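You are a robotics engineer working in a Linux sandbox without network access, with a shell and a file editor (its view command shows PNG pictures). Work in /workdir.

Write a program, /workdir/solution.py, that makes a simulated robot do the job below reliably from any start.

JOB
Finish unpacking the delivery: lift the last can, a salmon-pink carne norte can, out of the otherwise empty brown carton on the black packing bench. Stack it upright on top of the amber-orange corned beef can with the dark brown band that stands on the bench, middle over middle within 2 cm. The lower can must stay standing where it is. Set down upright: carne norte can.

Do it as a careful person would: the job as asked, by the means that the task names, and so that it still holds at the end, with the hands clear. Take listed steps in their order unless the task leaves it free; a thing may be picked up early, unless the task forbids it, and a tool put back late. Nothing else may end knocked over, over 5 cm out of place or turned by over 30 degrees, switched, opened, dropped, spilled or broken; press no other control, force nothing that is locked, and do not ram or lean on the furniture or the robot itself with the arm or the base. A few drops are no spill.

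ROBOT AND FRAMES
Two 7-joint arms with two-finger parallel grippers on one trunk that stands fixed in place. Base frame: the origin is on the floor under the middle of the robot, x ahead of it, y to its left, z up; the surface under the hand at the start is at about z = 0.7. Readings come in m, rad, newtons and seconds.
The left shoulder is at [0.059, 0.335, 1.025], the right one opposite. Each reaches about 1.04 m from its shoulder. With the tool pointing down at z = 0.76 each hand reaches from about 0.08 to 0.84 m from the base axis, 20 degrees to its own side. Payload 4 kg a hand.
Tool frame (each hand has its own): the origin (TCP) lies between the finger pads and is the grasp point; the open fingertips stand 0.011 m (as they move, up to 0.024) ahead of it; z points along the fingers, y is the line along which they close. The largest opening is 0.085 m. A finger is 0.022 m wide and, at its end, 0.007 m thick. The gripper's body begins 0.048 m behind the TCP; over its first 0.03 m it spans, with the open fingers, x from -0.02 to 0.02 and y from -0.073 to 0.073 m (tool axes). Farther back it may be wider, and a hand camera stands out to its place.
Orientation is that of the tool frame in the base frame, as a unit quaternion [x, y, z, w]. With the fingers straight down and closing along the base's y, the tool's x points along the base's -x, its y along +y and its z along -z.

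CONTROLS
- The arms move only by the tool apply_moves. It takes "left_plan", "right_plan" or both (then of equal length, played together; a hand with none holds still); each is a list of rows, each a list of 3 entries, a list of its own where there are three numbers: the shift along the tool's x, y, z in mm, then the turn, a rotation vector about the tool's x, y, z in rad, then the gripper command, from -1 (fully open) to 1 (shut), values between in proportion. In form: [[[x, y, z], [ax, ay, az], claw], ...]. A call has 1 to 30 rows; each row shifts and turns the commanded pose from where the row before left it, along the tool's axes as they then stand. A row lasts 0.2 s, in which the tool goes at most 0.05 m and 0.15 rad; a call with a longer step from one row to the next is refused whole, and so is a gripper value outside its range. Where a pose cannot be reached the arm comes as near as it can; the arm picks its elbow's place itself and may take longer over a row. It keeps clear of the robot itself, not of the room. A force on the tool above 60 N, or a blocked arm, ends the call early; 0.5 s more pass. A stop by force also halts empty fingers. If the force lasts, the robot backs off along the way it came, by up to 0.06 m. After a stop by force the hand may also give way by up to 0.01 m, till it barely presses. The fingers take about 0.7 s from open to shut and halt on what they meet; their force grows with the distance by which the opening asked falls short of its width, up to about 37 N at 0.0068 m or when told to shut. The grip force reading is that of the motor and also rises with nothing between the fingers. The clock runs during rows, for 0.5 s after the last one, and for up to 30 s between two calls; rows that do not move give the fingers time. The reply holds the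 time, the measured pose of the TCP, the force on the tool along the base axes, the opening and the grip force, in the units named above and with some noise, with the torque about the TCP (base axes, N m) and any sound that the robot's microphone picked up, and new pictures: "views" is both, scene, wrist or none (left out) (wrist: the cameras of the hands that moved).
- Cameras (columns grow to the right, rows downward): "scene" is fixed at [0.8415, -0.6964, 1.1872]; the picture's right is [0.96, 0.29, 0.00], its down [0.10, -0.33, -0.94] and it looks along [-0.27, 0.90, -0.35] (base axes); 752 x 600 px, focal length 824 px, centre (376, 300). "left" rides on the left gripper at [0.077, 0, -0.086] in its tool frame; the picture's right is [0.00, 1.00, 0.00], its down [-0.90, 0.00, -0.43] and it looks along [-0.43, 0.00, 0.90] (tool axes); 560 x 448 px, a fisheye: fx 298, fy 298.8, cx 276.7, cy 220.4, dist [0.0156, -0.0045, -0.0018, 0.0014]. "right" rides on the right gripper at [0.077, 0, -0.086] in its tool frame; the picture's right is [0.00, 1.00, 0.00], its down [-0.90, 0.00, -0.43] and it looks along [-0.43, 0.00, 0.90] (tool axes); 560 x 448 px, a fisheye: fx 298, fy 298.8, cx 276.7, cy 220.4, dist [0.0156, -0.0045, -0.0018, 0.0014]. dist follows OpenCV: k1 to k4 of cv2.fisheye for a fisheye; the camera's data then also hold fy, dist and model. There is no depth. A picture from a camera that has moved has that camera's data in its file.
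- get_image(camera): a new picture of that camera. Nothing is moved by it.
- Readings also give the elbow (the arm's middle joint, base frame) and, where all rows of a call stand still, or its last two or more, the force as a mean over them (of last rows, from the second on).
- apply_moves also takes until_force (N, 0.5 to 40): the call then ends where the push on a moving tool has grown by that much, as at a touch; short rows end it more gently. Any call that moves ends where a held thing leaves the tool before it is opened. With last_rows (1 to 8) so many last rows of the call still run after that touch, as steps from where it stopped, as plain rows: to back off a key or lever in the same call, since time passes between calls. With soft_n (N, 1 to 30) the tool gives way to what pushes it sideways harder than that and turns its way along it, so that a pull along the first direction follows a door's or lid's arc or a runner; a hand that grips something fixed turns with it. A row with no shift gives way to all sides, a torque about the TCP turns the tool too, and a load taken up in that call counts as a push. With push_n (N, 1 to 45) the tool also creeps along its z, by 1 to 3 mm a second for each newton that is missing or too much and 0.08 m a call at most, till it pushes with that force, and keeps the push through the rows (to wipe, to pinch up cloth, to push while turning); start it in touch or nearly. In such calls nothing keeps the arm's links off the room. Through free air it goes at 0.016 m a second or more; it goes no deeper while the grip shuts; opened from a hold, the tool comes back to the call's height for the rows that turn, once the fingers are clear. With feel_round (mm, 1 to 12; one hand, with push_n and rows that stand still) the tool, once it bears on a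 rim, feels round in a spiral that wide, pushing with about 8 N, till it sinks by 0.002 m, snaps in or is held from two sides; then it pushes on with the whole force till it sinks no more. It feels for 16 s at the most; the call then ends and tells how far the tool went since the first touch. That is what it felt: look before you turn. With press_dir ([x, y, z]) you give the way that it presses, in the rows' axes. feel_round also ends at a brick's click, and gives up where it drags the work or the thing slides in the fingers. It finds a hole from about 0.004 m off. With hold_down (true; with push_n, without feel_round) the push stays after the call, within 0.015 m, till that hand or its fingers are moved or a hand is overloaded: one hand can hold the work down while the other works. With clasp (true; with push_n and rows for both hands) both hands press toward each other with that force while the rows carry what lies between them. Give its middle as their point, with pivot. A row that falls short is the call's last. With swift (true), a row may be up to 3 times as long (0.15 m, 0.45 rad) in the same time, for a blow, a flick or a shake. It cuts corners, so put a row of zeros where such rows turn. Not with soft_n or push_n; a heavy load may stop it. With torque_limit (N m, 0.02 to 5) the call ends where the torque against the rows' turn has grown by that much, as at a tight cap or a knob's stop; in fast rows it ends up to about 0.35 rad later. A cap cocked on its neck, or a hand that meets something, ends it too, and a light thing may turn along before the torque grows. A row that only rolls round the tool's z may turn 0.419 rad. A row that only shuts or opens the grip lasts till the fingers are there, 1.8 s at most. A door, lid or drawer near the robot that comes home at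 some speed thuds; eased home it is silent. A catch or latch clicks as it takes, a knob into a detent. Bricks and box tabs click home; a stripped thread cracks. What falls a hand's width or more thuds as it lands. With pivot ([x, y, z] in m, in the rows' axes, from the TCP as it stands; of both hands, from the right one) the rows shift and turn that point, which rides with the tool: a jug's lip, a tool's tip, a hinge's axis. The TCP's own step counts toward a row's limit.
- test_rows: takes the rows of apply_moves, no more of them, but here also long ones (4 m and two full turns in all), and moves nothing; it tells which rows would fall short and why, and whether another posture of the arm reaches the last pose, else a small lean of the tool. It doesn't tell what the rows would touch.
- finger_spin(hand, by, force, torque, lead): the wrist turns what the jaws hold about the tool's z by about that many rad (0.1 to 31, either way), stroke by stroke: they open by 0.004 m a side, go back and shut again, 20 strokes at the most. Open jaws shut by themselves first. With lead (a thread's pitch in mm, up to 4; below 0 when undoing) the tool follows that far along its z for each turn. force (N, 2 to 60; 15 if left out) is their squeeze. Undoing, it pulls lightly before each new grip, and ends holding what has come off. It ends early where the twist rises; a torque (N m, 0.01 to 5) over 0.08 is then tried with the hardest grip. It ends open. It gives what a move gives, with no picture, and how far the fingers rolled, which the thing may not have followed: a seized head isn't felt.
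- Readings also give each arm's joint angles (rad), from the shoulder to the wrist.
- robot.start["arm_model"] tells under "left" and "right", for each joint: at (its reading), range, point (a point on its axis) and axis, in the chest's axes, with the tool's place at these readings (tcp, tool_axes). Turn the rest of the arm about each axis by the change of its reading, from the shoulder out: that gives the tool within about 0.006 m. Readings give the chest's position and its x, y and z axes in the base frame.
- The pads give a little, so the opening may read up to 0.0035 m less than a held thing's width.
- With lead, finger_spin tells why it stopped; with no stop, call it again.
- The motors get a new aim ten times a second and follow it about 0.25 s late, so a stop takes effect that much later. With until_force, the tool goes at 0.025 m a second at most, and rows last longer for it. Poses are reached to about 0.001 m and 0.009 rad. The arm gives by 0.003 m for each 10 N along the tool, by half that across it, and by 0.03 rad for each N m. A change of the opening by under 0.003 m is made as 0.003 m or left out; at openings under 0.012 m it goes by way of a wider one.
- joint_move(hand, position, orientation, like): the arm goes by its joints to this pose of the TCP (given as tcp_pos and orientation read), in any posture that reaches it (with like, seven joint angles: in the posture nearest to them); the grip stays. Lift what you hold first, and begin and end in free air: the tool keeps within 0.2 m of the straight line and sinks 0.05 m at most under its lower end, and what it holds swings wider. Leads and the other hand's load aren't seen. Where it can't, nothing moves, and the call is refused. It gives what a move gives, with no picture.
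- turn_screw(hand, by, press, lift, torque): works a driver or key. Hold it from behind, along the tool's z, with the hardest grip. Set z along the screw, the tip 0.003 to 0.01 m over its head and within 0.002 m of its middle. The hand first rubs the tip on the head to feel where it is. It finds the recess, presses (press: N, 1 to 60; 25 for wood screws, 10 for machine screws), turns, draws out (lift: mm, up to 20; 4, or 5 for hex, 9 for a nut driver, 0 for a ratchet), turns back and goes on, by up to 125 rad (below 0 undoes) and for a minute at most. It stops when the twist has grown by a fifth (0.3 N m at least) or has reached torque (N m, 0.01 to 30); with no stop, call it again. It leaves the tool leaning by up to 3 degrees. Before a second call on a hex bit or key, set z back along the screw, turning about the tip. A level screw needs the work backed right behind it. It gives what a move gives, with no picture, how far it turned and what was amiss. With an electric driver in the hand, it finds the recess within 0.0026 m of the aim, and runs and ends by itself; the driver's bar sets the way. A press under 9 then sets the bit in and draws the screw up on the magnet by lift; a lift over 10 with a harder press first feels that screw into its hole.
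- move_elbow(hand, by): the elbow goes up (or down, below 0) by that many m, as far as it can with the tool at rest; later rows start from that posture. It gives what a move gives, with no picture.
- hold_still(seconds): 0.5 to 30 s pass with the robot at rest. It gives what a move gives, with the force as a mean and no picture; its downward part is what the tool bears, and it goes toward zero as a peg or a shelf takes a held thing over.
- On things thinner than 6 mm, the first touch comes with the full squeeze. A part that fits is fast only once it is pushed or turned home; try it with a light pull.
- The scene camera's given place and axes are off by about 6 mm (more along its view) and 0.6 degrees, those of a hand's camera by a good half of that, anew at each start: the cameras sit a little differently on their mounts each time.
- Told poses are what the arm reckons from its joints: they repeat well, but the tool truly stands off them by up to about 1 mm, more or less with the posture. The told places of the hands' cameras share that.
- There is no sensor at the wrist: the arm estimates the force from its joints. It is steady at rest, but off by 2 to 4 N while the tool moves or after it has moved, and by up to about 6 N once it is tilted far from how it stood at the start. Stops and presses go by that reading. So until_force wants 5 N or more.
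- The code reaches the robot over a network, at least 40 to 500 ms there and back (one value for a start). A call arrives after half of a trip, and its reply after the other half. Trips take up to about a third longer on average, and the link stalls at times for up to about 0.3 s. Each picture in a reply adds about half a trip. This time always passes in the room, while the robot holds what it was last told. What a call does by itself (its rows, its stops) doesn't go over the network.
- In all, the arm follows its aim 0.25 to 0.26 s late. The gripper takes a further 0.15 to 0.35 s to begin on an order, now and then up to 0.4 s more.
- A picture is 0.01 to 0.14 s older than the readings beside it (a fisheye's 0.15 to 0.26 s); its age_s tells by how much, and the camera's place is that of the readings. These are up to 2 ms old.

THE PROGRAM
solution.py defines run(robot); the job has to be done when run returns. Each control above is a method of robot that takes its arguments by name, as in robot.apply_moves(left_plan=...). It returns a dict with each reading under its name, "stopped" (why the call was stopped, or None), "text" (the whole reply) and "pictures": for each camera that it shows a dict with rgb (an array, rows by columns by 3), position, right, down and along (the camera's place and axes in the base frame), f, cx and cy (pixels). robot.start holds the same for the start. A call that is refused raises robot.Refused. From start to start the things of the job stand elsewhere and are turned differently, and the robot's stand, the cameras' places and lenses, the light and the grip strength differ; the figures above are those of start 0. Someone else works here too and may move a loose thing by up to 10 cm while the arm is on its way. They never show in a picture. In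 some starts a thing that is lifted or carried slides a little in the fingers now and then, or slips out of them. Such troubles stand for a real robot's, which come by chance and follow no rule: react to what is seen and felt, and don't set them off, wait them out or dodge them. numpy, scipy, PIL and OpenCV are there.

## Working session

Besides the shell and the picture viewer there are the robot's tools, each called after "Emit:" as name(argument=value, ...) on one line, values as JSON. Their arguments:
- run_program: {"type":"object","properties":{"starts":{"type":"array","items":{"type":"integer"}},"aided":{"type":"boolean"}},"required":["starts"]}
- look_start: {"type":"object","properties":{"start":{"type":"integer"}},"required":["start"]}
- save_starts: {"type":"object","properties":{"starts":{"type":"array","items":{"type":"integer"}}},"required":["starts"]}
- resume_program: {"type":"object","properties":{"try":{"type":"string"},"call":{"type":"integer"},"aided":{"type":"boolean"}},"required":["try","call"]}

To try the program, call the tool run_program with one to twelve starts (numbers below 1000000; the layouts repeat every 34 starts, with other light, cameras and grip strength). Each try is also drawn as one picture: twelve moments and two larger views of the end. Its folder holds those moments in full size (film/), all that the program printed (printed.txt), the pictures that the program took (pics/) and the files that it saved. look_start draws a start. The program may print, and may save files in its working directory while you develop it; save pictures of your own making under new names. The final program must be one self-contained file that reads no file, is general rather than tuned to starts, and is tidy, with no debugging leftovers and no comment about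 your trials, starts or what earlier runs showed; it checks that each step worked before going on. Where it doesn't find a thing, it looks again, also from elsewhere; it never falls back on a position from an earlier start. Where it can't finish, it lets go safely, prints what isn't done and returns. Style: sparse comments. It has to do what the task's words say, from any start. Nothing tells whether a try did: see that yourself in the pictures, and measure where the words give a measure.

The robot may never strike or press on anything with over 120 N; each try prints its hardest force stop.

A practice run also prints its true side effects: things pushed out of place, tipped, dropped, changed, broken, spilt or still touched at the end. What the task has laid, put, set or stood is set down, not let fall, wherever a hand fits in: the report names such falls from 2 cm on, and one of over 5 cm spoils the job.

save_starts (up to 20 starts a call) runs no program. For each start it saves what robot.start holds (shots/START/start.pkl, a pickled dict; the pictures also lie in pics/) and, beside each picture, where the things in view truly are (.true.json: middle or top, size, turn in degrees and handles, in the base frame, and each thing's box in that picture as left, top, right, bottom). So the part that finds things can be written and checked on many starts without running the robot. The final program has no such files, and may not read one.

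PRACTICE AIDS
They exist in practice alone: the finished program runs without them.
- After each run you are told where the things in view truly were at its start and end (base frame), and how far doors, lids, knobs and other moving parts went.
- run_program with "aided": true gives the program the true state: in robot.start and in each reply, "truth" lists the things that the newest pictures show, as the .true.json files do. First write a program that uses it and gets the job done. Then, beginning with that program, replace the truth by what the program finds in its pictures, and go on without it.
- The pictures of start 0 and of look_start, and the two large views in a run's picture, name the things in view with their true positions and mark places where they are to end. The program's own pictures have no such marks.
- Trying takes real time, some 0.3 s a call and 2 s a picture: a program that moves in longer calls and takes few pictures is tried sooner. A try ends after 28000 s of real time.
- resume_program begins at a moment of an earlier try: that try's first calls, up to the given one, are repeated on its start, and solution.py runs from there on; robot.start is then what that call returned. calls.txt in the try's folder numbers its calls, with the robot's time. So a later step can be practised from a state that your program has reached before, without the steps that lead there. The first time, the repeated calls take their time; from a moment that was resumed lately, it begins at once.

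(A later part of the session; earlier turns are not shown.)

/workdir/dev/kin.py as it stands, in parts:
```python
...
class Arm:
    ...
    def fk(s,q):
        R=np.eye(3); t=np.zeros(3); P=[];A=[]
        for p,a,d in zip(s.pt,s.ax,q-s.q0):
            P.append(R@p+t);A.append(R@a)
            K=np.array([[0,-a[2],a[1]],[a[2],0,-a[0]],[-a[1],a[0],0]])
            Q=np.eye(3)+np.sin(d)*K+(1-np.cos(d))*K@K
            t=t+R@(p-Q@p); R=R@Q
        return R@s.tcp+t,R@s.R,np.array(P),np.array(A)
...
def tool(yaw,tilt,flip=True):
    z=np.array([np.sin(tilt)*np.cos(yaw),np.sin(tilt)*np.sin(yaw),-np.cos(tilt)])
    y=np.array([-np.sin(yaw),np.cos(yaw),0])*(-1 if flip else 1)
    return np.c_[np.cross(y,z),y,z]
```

View /workdir/dev/m0.png

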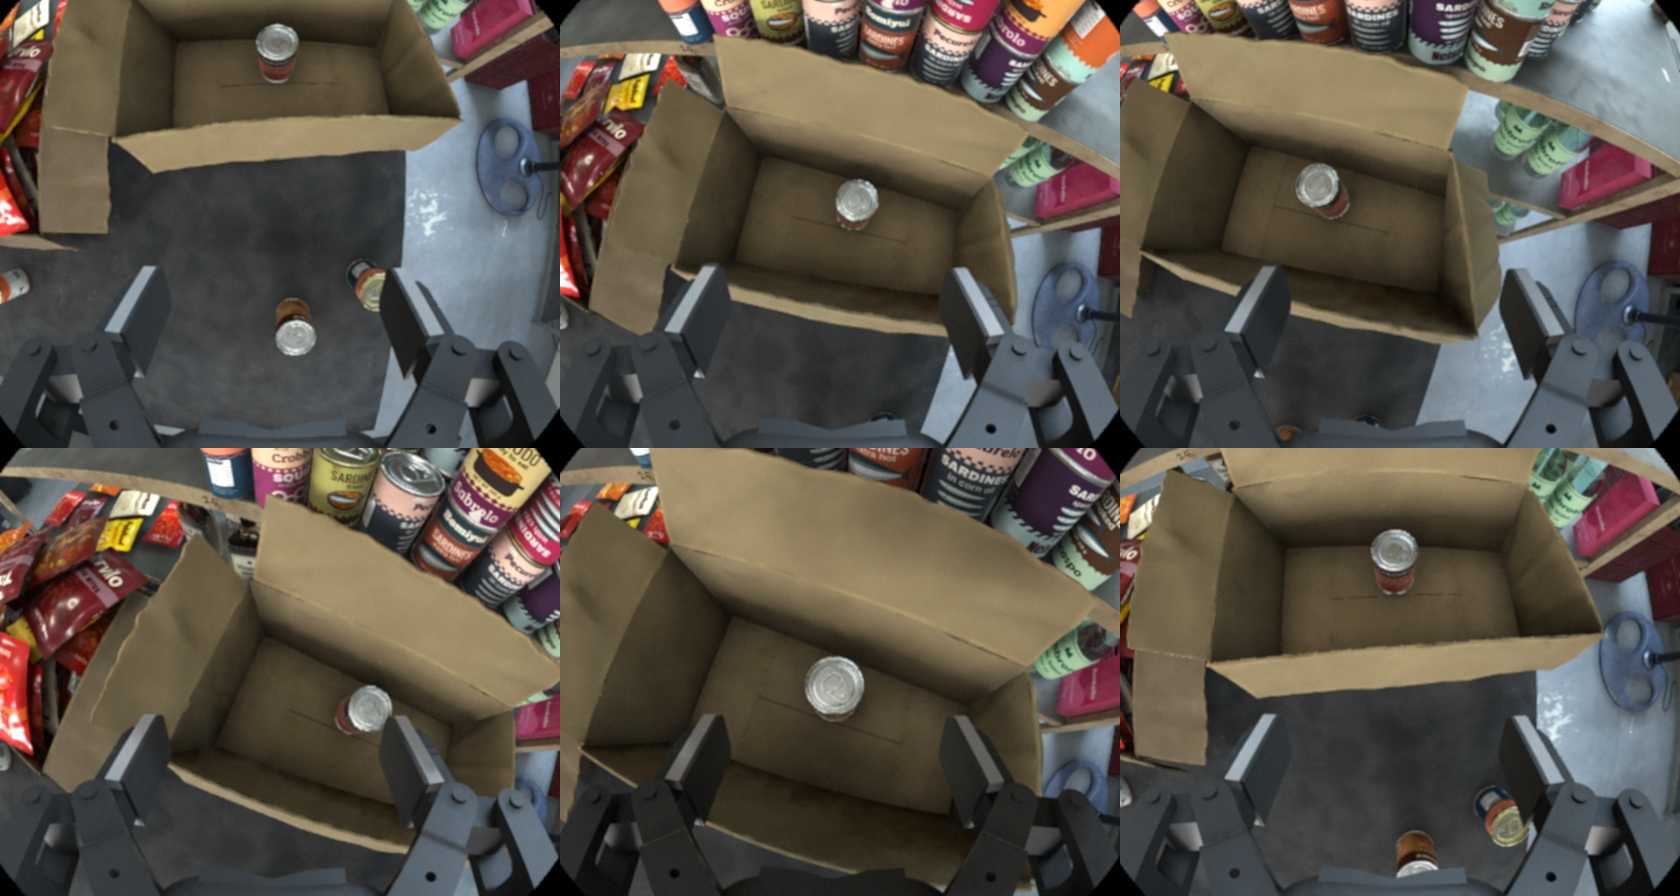

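View /workdir/dev/m1.png

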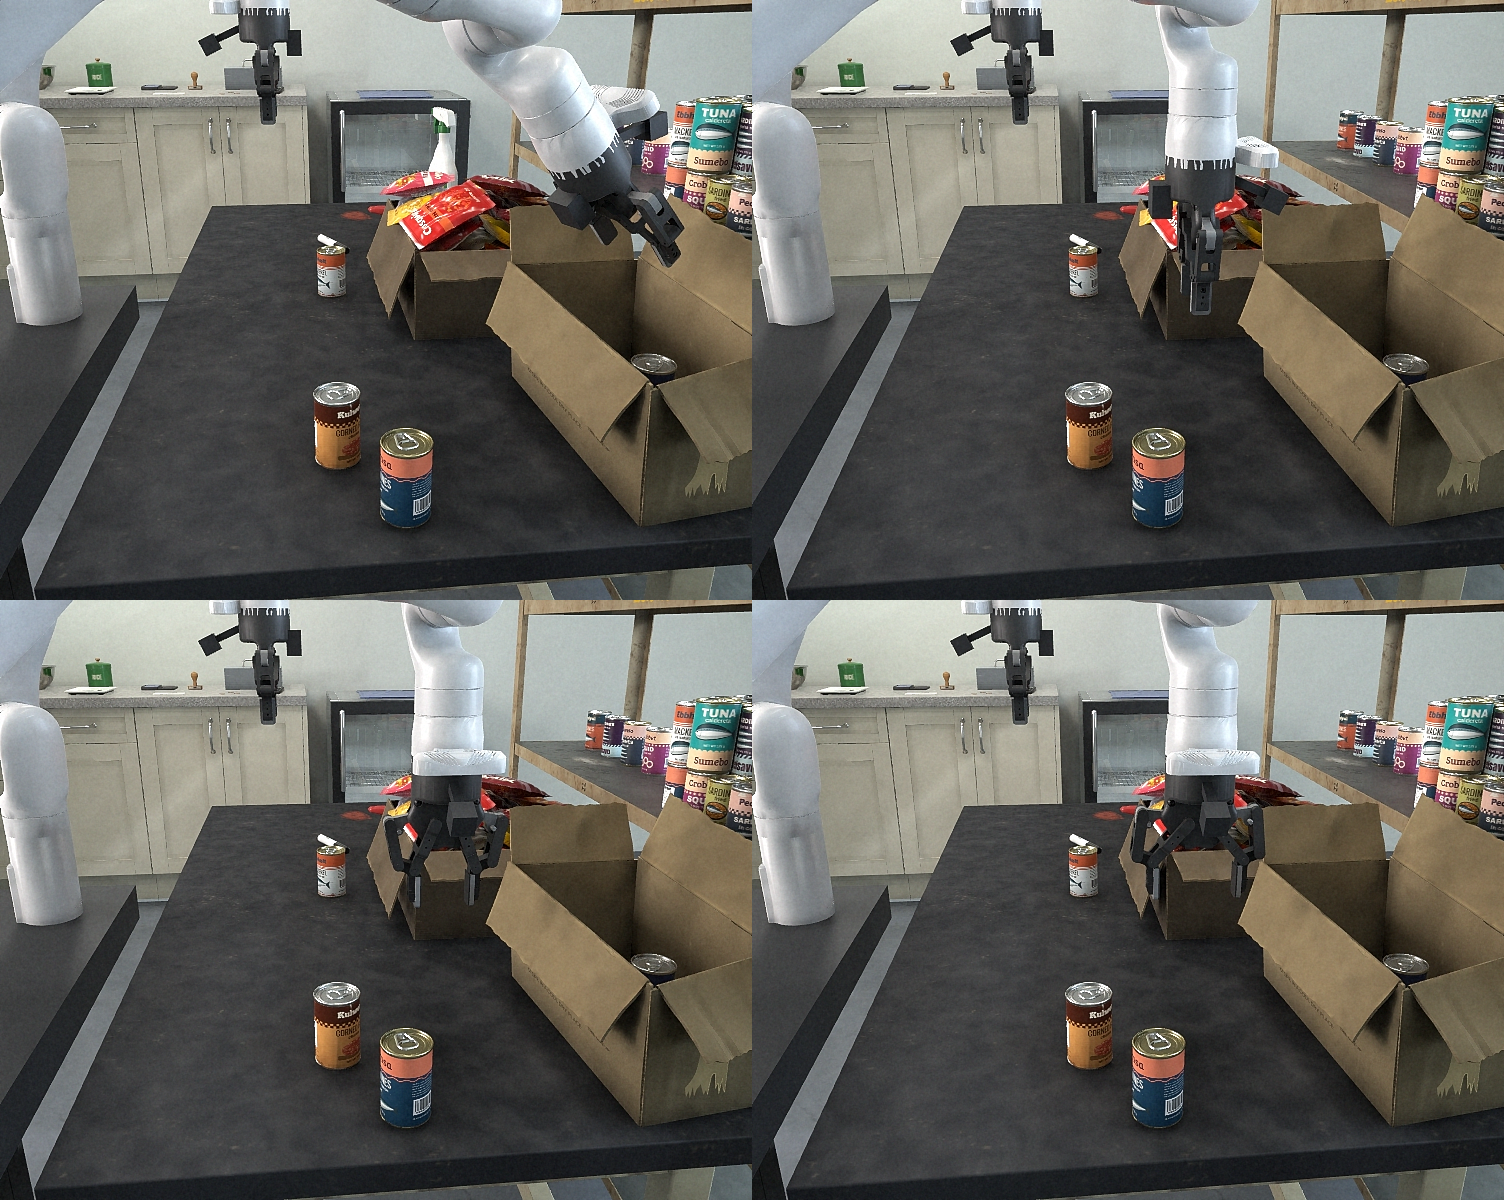

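```bash
cd /workdir; cat > dev/cam.py <<'E'
import numpy as np, cv2
from scipy.spatial.transform import Rotation as Rot
def project(pic,P):
    d=np.asarray(P,float)-pic['position']
    x,y,z=d@pic['right'],d@pic['down'],d@pic['along']
    if 'dist' in pic:
        r=np.hypot(x,y)+1e-12; t=np.arctan2(r,z); k=pic['dist']; t2=t*t
        s=t*(1+t2*(k[0]+t2*(k[1]+t2*(k[2]+t2*k[3]))))/r
        return np.stack([pic['cx']+pic['f']*x*s,pic['cy']+pic['fy']*y*s],-1)
    return np.stack([pic['cx']+pic['f']*x/z,pic['cy']+pic['f']*y/z],-1)
def rect(pic,o,u,v,ur,vr,res,grid=0.02):
    a=np.arange(ur[0],ur[1],res*np.sign(ur[1]-ur[0])); b=np.arange(vr[0],vr[1],res*np.sign(vr[1]-vr[0]))
    P=np.array(o)+a[None,:,None]*np.array(u)+b[:,None,None]*np.array(v)
    m=project(pic,P).astype(np.float32)
    im=cv2.remap(pic['rgb'],m[...,0],m[...,1],cv2.INTER_CUBIC)
    if grid:
        im=(255*(im/255.)**0.7).astype(np.uint8); ov=im.copy()
        for g in np.arange(np.ceil(min(ur)/grid),max(ur)/grid)*grid:
            i=int(np.argmin(abs(a-g))); cv2.line(ov,(i,0),(i,len(b)),(0,255,0),1); cv2.putText(im,'%d'%round(g*1000),(i-10,12),0,0.38,(255,255,0),1)
        for g in np.arange(np.ceil(min(vr)/grid),max(vr)/grid)*grid:
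            i=int(np.argmin(abs(b-g))); cv2.line(ov,(0,i),(len(a),i),(0,255,0),1); cv2.putText(im,'%d'%round(g*1000),(0,i),0,0.38,(255,255,0),1)
        im=cv2.addWeighted(im,0.75,ov,0.25,0)
    return im
E
python3 -c "
import pickle,sys; sys.path.insert(0,'dev')
from cam import *
L=pickle.load(open('runs/003_start14/log.pkl','rb'))
ims=[]
for i,ax in [(9,0),(10,1),(11,1)]:
    r=L[i]; R=Rot.from_quat(r['right_orientation']).as_matrix(); p=np.array(r['right_tcp_pos'])
    print(r['right_grip_width'])
    ims.append(rect(r['pictures']['scene'],p,R[:,ax],R[:,2],(-0.1,0.12),(-0.32,0.04),0.0004))
cv2.imwrite('dev/m0.png',np.hstack(ims)[...,::-1])
ims=[rect(L[i]['pictures']['right'],[0,0,0.874],[0,1,0],[1,0,0],(0.2,-0.3),(1.0,0.68),0.0006) for i in [2,3,4,5]]
cv2.imwrite('dev/m1.png',np.vstack([np.hstack(ims[:2]),np.hstack(ims[2:])])[...,::-1])
"
```

```text
0.0532
0.0532
0.0851
```

View /workdir/dev/m0.png

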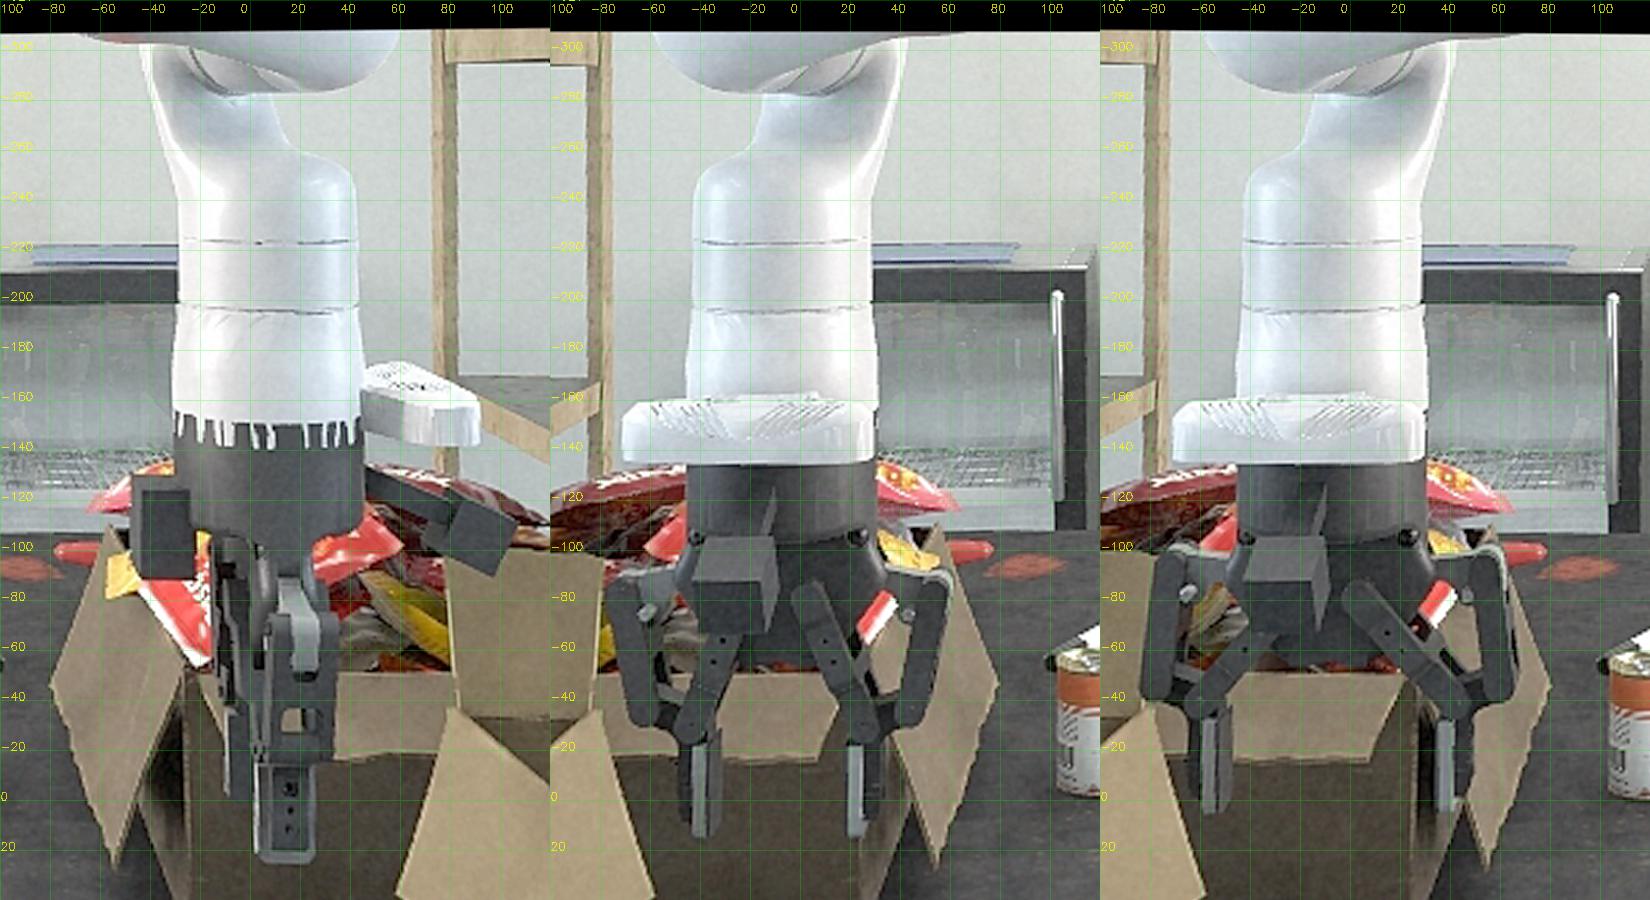

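View /workdir/dev/m1.png

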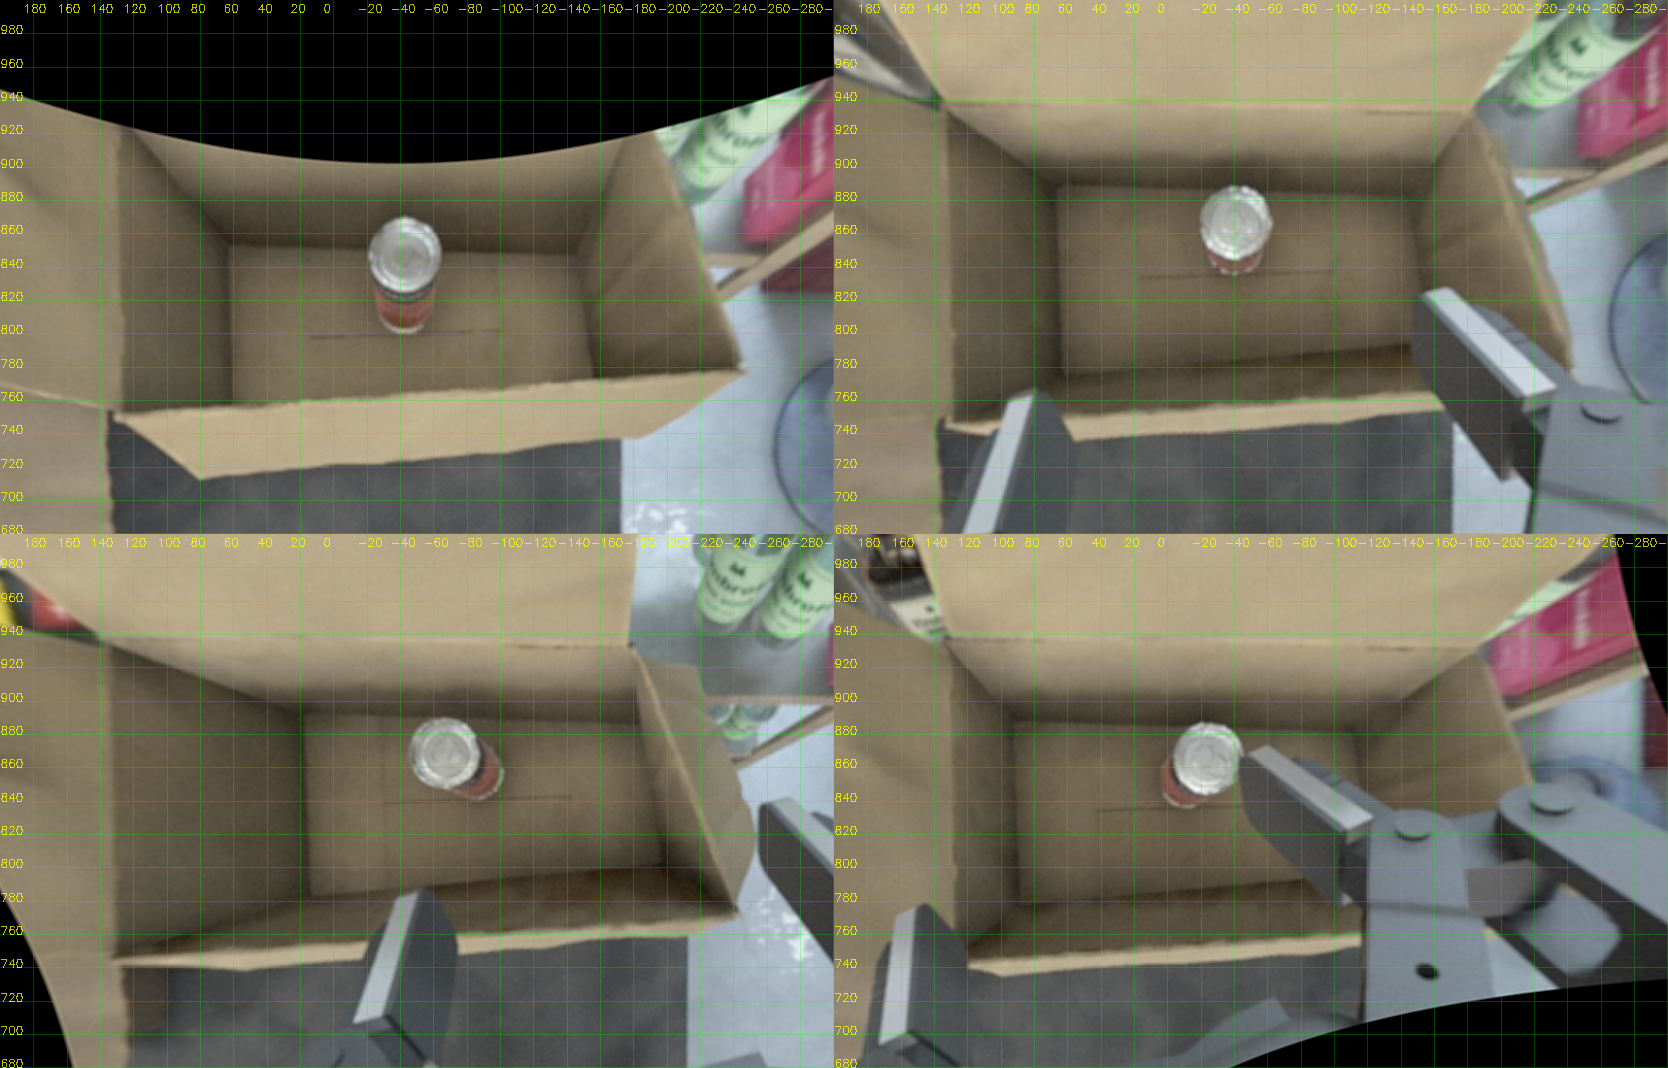

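```bash
cd /workdir; python3 -c "
import pickle,sys; sys.path.insert(0,'dev')
from cam import *
L=pickle.load(open('runs/003_start14/log.pkl','rb'))
ims=[rect(L[i]['pictures']['right'],[0,0,0.704],[0,1,0],[1,0,0],(0.2,-0.3),(1.0,0.68),0.0007) for i in [4,5]]
ims+=[rect(L[i]['pictures']['right'],[0,0,0.955],[0,1,0],[1,0,0],(0.2,-0.3),(1.0,0.68),0.0007) for i in [4,5]]
cv2.imwrite('dev/m1.png',np.vstack([np.hstack(ims[:2]),np.hstack(ims[2:])])[...,::-1])
"
```

```text
(no output)
```

View /workdir/dev/m1.png

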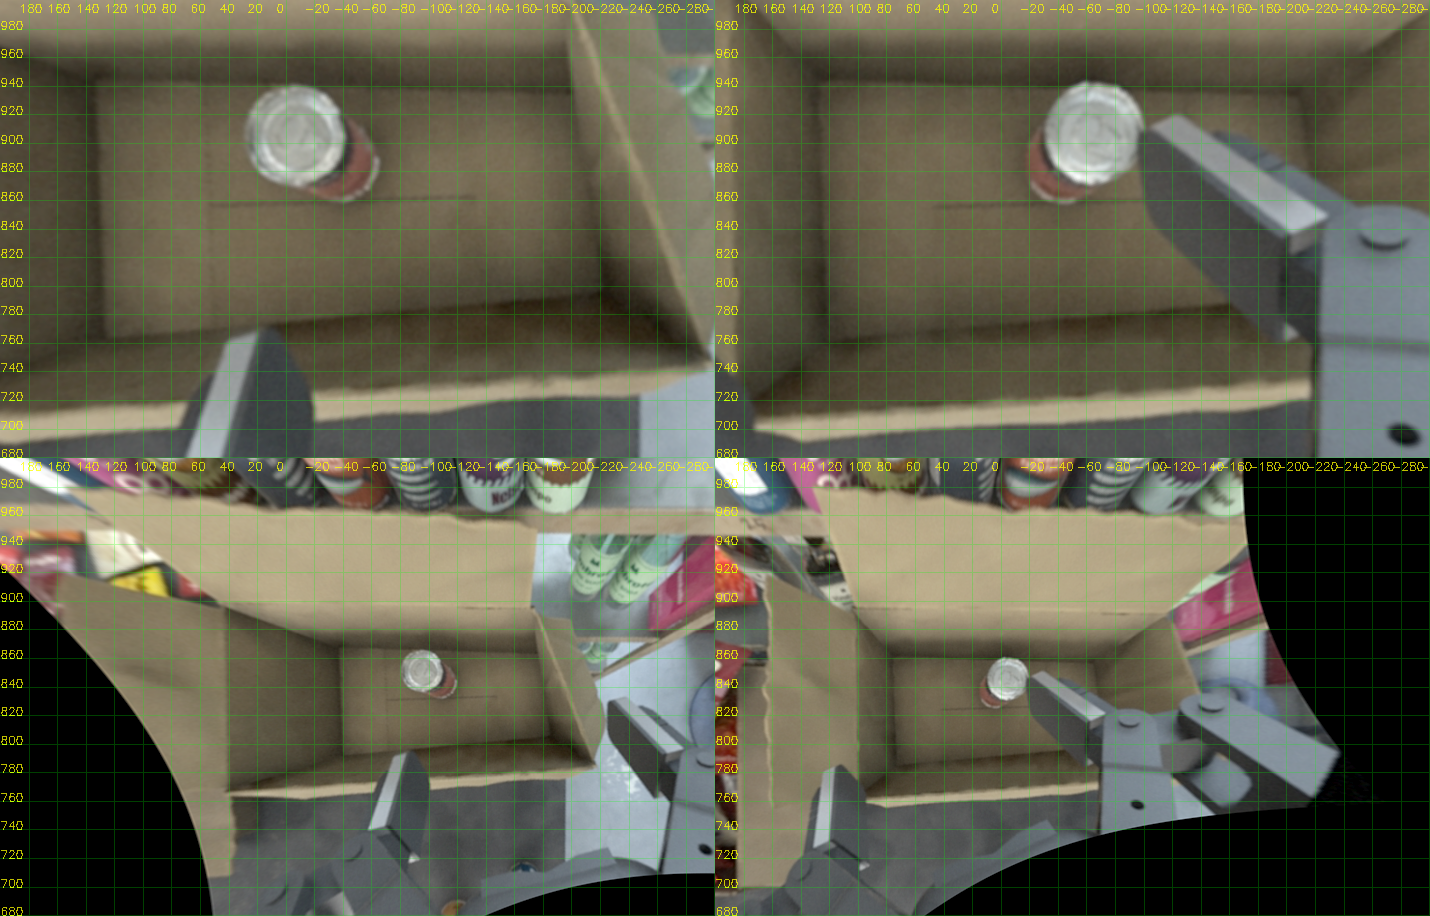

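```bash
cd /workdir; cat > dev/geom.py <<'E'
import numpy as np
UP=np.array([0,0,1.])
def unit(v):
    v=np.asarray(v,float); return v/np.linalg.norm(v,axis=-1,keepdims=True)
def box_points(xs,ys,zs):
    return [(x,y,z,0.0) for x in xs for y in ys for z in zs]
def hand_spheres(opening):
    h=opening/2; tip=0.024-0.013*(opening/0.085)**2
    s=[(0,0,z,0.038) for z in np.arange(-0.125,-0.31,-0.008)]
    s+=[(0.0375*np.cos(a),0.0375*np.sin(a),-0.105,0) for a in np.arange(12)*np.pi/6]
    s+=box_points([-0.056],[-0.018,0.018],[-0.128,-0.116,-0.104,-0.092])
    s+=box_points([0.072,0.099],[-0.014,0.014],[-0.12,-0.09])
    s+=box_points([0.055,0.08],[-0.047,0.047],[-0.165,-0.143])
    s+=box_points([-0.011,0.011],[-h-0.007,h+0.007,-h,h],[tip,tip-0.018])
    s+=box_points([-0.015,0.015],[-h-0.031,h+0.031],[tip-0.048])
    s+=box_points([-0.02,0.02],[-0.073,0.073],[-0.07,-0.095])
    return np.array(s,float)
def slab(a,b,c,thick):
    """Box on the face with edge a-b that reaches to c; it lies on the side of -(b-a)x(c-a)"""
    u=unit(b-a); n=unit(np.cross(u,c-a)); v=np.cross(n,u)
    half=np.array([np.linalg.norm(b-a)/2,(c-a)@v/2,thick/2])
    return (a+b)/2+v*half[1]-n*half[2],np.c_[u,v,n],half
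def clearance(P,r,boxes):
    d=np.full(P.shape[:-1],1.0)
    for c,A,h in boxes:
        q=np.abs((P-c)@A)-h
        d=np.minimum(d,np.linalg.norm(np.maximum(q,0),axis=-1)+np.minimum(q.max(-1),0))
    return (d-r).min(-1)
E
cat > dev/t2.py <<'E'
import pickle,sys; sys.path.insert(0,'dev')
from kin import *
from geom import *
d=pickle.load(open('shots/0/start.pkl','rb'))
rim=np.array([(0.750,0.124,.874),(0.777,-0.238,.874),(0.928,-0.18,.874),(0.930,0.128,.874)])
flo=np.array([(0.763,0.12,.704),(0.793,-0.222,.704),(0.933,-0.203,.704),(0.942,0.126,.704)])
S=hand_spheres(0.075)
for h in ['left','right']:
    a=Arm(d,h); q=a.q0.copy()
    for q4 in [0.035,0.1,0.2,0.3]:
        ds=[]
        for q3 in [-1,0,1]:
          for q5 in [-0.7,0,0.7]:
            q[3]=q4;q[2]=q3;q[4]=q5; p,R,P,A=a.fk(q); ds.append(np.linalg.norm(p-0.3095*R[:,2]-a.pt[1]))
        print(h,q4,np.round(ds,4))
for off in [(0,0),(0,0.05),(0.05,0.05),(0,-0.1)]:
    o=np.r_[off,0]
    boxes=[slab(rim[i]+o,rim[(i+1)%4]+o,(flo[i]+flo[(i+1)%4])/2+o,0.03) for i in range(4)]
    boxes.append(slab(rim[3]+o,rim[2]+o,np.array([0.955,0,0.957])+o,0.01))
    boxes.append(slab(rim[0]+o,rim[3]+o,np.array([0.84,0.168,0.94])+o,0.01))
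    top=np.array([0.883,-0.042,0.792])+o
    for depth in [0.005,0.01,0.015,0.02,0.025,0.03]:
        out=[]
        for h in ['left','right']:
            a=Arm(d,h); best=(-1,)
            for yaw in range(-60,61,5):
                for tilt in np.arange(10,60,0.5):
                    R=tool(np.radians(yaw),np.radians(tilt)); p=top-depth*UP
                    if np.linalg.norm(p-0.3095*R[:,2]-a.pt[1])>0.731: continue
                    c=clearance(p+S[:,:3]@R.T,S[:,3],boxes)
                    best=max(best,(round(c*1000,1),yaw,tilt))
                    if c<best[0]/1000-0.01:break
            out.append((h,*map(float,best)))
        print(off,depth,out)
E
python3 dev/t2.py
```

```text
left 0.035 [0.735  0.735  0.735  0.7351 0.7351 0.7351 0.7352 0.7352 0.7352]
left 0.1 [0.7341 0.7341 0.7341 0.7343 0.7343 0.7343 0.7346 0.7345 0.7345]
left 0.2 [0.7312 0.7312 0.7311 0.7316 0.7316 0.7315 0.7321 0.7321 0.7321]
left 0.3 [0.7265 0.7265 0.7264 0.7271 0.7271 0.7271 0.7278 0.7278 0.7278]
right 0.035 [0.735  0.7349 0.7349 0.735  0.735  0.735  0.7351 0.7351 0.7351]
right 0.1 [0.734  0.734  0.734  0.7342 0.7342 0.7342 0.7345 0.7345 0.7345]
right 0.2 [0.7311 0.7311 0.7311 0.7315 0.7315 0.7315 0.732  0.732  0.732 ]
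right 0.3 [0.7264 0.7264 0.7263 0.7271 0.727  0.727  0.7278 0.7278 0.7277]
(0, 0) 0.005 [('left', 11.2, -35.0, 36.0), ('right', 12.2, 30.0, 29.0)]
(0, 0) 0.01 [('left', 11.5, -35.0, 35.5), ('right', 11.8, 30.0, 29.0)]
(0, 0) 0.015 [('left', 11.7, -35.0, 36.5), ('right', 12.0, 35.0, 29.5)]
(0, 0) 0.02 [('left', 12.0, -35.0, 35.5), ('right', 12.0, 35.0, 30.5)]
(0, 0) 0.025 [('left', 12.2, -35.0, 36.0), ('right', 11.4, 35.0, 30.5)]
(0, 0) 0.03 [('left', 12.5, -35.0, 35.5), ('right', 10.4, 35.0, 31.0)]
(0, 0.05) 0.005 [('left', 14.2, -30.0, 31.0), ('right', 9.9, 35.0, 33.0)]
(0, 0.05) 0.01 [('left', 14.4, -30.0, 31.0), ('right', 9.4, 35.0, 33.0)]
(0, 0.05) 0.015 [('left', 14.5, -30.0, 31.0), ('right', 9.4, 40.0, 34.0)]
(0, 0.05) 0.02 [('left', 13.4, -30.0, 31.5), ('right', 9.6, 40.0, 34.5)]
(0, 0.05) 0.025 [('left', 12.6, -30.0, 31.5), ('right', 9.9, 40.0, 34.0)]
(0, 0.05) 0.03 [('left', 12.8, -35.0, 32.5), ('right', 10.1, 40.0, 34.5)]
(0.05, 0.05) 0.005 [('left', 8.1, -40.0, 45.0), ('right', -1.0)]
(0.05, 0.05) 0.01 [('left', 6.3, -40.0, 45.0), ('right', -1.0)]
(0.05, 0.05) 0.015 [('left', 2.1, -40.0, 45.5), ('right', -1.0)]
(0.05, 0.05) 0.02 [('left', -0.7, -40.0, 45.5), ('right', -1.0)]
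(0.05, 0.05) 0.025 [('left', -1.0), ('right', -1.0)]
(0.05, 0.05) 0.03 [('left', -1.0), ('right', -1.0)]
(0, -0.1) 0.005 [('left', 6.0, -45.0, 49.0), ('right', 12.5, 30.0, 28.5)]
(0, -0.1) 0.01 [('left', 4.5, -50.0, 51.5), ('right', 11.8, 35.0, 29.0)]
(0, -0.1) 0.015 [('left', 0.3, -50.0, 52.0), ('right', 12.0, 35.0, 29.5)]
(0, -0.1) 0.02 [('left', -1.0), ('right', 12.0, 35.0, 30.5)]
(0, -0.1) 0.025 [('left', -1.0), ('right', 10.0, -25.0, 30.5)]
(0, -0.1) 0.03 [('left', -1.0), ('right', 10.1, 40.0, 34.5)]
```

```bash
cd /workdir; (cat dev/kin.py dev/geom.py; cat <<'E'
import pickle
RIM=np.array([(0.750,0.124,.874),(0.777,-0.238,.874),(0.928,-0.18,.874),(0.930,0.128,.874)])
FLO=np.array([(0.763,0.12,.704),(0.793,-0.222,.704),(0.933,-0.203,.704),(0.942,0.126,.704)])
def claw(w): return float(np.clip(1-2*w/0.085,-1,1))
def run(robot):
    st={'r':robot.start,'T':{}}; log=[('start',robot.start)]
    arms={h:Arm(robot.start,h) for h in ['left','right']}
    def note(tag,r):
        st['r']=r; log.append((tag,r))
        for t in r.get('truth',[]): st['T'][t['name']]=t
    note('s',robot.start); log.pop()
    def pose(h): return np.array(st['r'][h+'_tcp_pos']),Rot.from_quat(st['r'][h+'_orientation']).as_matrix()
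    def go(tag,h,way,cl,views='both',step=0.03,still=2,**kw):
        p0,R0=pose(h); rows=[]
        for p,R in way:
            rv=Rot.from_matrix(R0.T@R).as_rotvec()
            n=int(max(np.linalg.norm(p-p0)/step,np.linalg.norm(rv)/0.14))+1; Rc=R0
            for i in range(n):
                rows.append([list(1000*Rc.T@(p-p0)/n),list(rv/n),cl]); Rc=Rc@Rot.from_rotvec(rv/n).as_matrix()
            p0,R0=p,R
        rows+=[[[0,0,0],[0,0,0],cl]]*still
        while rows:
            r=robot.apply_moves(**{h+'_plan':rows[:30]},views=views if len(rows)<=30 else 'none',**kw); rows=rows[30:]
            if r['stopped']: break
        note(tag,r); p,R=pose(h); c=st['T'].get('carne norte can'); b=st['T']['corned beef can']
        print(tag,h,'err',np.round((p-p0)*1000,1),round(np.linalg.norm(Rot.from_matrix(R0.T@R).as_rotvec()),3),'q4',r[h+'_joint angles'][3],'F',r[h+'_force'],'w',r[h+'_grip_width'],r[h+'_grasp_force'],r['stopped'],r['clock'],'|',c['centre'],c['tilt'],np.round(1000*R.T@(c['centre']-p)),b['centre'])
        return r
    def top(n): return np.array(st['T'][n]['centre'])+0.044*UP
    def within(h,p,R):
        w=p-0.3095*R[:,2]-arms[h].pt[1]; k=np.sqrt(0.731**2-w[2]**2)/np.hypot(*w[:2])
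        return p-np.r_[w[:2]*max(0,1-k),0]
    o=top('tomato sardine can')-[0.56,-0.18,0.788]
    rim,flo=RIM+o,FLO+o
    boxes=[slab(rim[i],rim[(i+1)%4],(flo[i]+flo[(i+1)%4])/2,0.03) for i in range(4)]
    boxes.append(slab(rim[3],rim[2],np.array([0.955,0,0.957])+o,0.01))
    boxes.append(slab(rim[0],rim[3],np.array([0.84,0.168,0.94])+o,0.01))
    S=hand_spheres(0.075)
    def plan(t,hands):
        best=(-9,)
        for h in hands:
          for depth in [0.008,0.012,0.016,0.02,0.025]:
            for yaw in range(-60,61,5):
                for tilt in np.arange(10,60,1):
                    R=tool(np.radians(yaw),np.radians(tilt)); p=t-depth*UP
                    if np.linalg.norm(p-0.3095*R[:,2]-arms[h].pt[1])>0.731: continue
                    c=clearance(p+S[:,:3]@R.T,S[:,3],boxes)
                    s=min(c,0.011)+0.3*depth-tilt*1e-4
                    if s>best[0]: best=(s,h,p,R,yaw,tilt,depth,c)
        print('plan',best[1],best[4:]); return best[1:7]
    for h,s in [('left',1),('right',-1)]:
        go('survey',h,[(np.array([0.55,0.25*s,1.08]),tool(s*np.pi/2,0,False)),(np.array([0.64,0.2*s,1.1]),tool(0,np.radians(28)))],-1)
    h,p,R,yaw,tilt,depth=plan(top('carne norte can'),['left','right']); ot='left' if h=='right' else 'right'; s=1 if ot=='left' else -1
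    b=top('corned beef can')
    cam=np.array([b[0]+0.02,b[1]+0.3*s,1.12]); al=unit(b+0.03*UP-cam); rt=unit(np.cross(al,[1,0,0])); 
    Rc=np.c_[rt,np.cross(al,rt),al]; M=np.array([[0,1,0],[-0.902,0,-0.431],[-0.431,0,0.902]]).T
    Rw=Rot.from_matrix(Rc@M.T).as_matrix()
    go('watch',ot,[(cam-Rw@[0.077,0,-0.086],Rw)],-1)
    for k in range(4):
        t=top('carne norte can'); h,p,R,yaw,tilt,depth=plan(t,[h])
        go('above',h,[(within(h,p+0.21*UP,R),R)],claw(0.075))
        if np.linalg.norm(top('carne norte can')-t)>0.002: continue
        go('near',h,[(within(h,p+0.06*UP,R),R)],claw(0.075),step=0.015,until_force=10)
        if np.linalg.norm(top('carne norte can')-t)<0.002: break
        go('back',h,[(within(h,p+0.21*UP,R),R)],claw(0.075))
    go('down',h,[(p,R)],claw(0.075),step=0.01,until_force=10)
    go('shut',h,[],1,still=4)
    go('lift1',h,[(within(h,p+0.05*UP,R),R)],1,step=0.012)
    r=go('lift2',h,[(within(h,p+0.2*UP,R),R)],1,step=0.02)
    def held(): return st['r'][h+'_grip_width']>0.04
    if held():
        for k in range(3):
            b=top('corned beef can'); d=b-arms[h].pt[1]
            R2=tool(np.arctan2(d[1],d[0]),np.radians(tilt)); q=b+(0.088-depth)*UP
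            go('carry',h,[(np.r_[q[:2]-0.07*unit(d[:2]),p[2]+0.2],R2)],1)
            if np.linalg.norm(top('corned beef can')-b)<0.002 or not held(): break
    if held():
        r=go('over',h,[(np.r_[q[:2],q[2]+0.05],R2),(q+0.02*UP,R2)],1,step=0.02)
        r=robot.get_image(camera=ot); r={**st['r'],**r}; note('side',r)
    if held():
        e=top('corned beef can')-top('carne norte can'); p1,_=pose(h)
        go('set',h,[(p1+np.r_[e[:2],0],R2),(p1+e+(0.088-0.008)*UP,R2)],1,step=0.003,until_force=6)
        go('open',h,[],-1,still=4)
        p1,_=pose(h)
        go('away',h,[(p1+0.1*UP,R2)],-1,step=0.02)
    else:
        r=robot.hold_still(seconds=2); go('lost',h,[],-1)
    r=robot.get_image(camera=ot); r={**st['r'],**r}; note('end',r)
    pickle.dump(log,open('log.pkl','wb'))
E
) > solution.py
```

```text
(no output)
```

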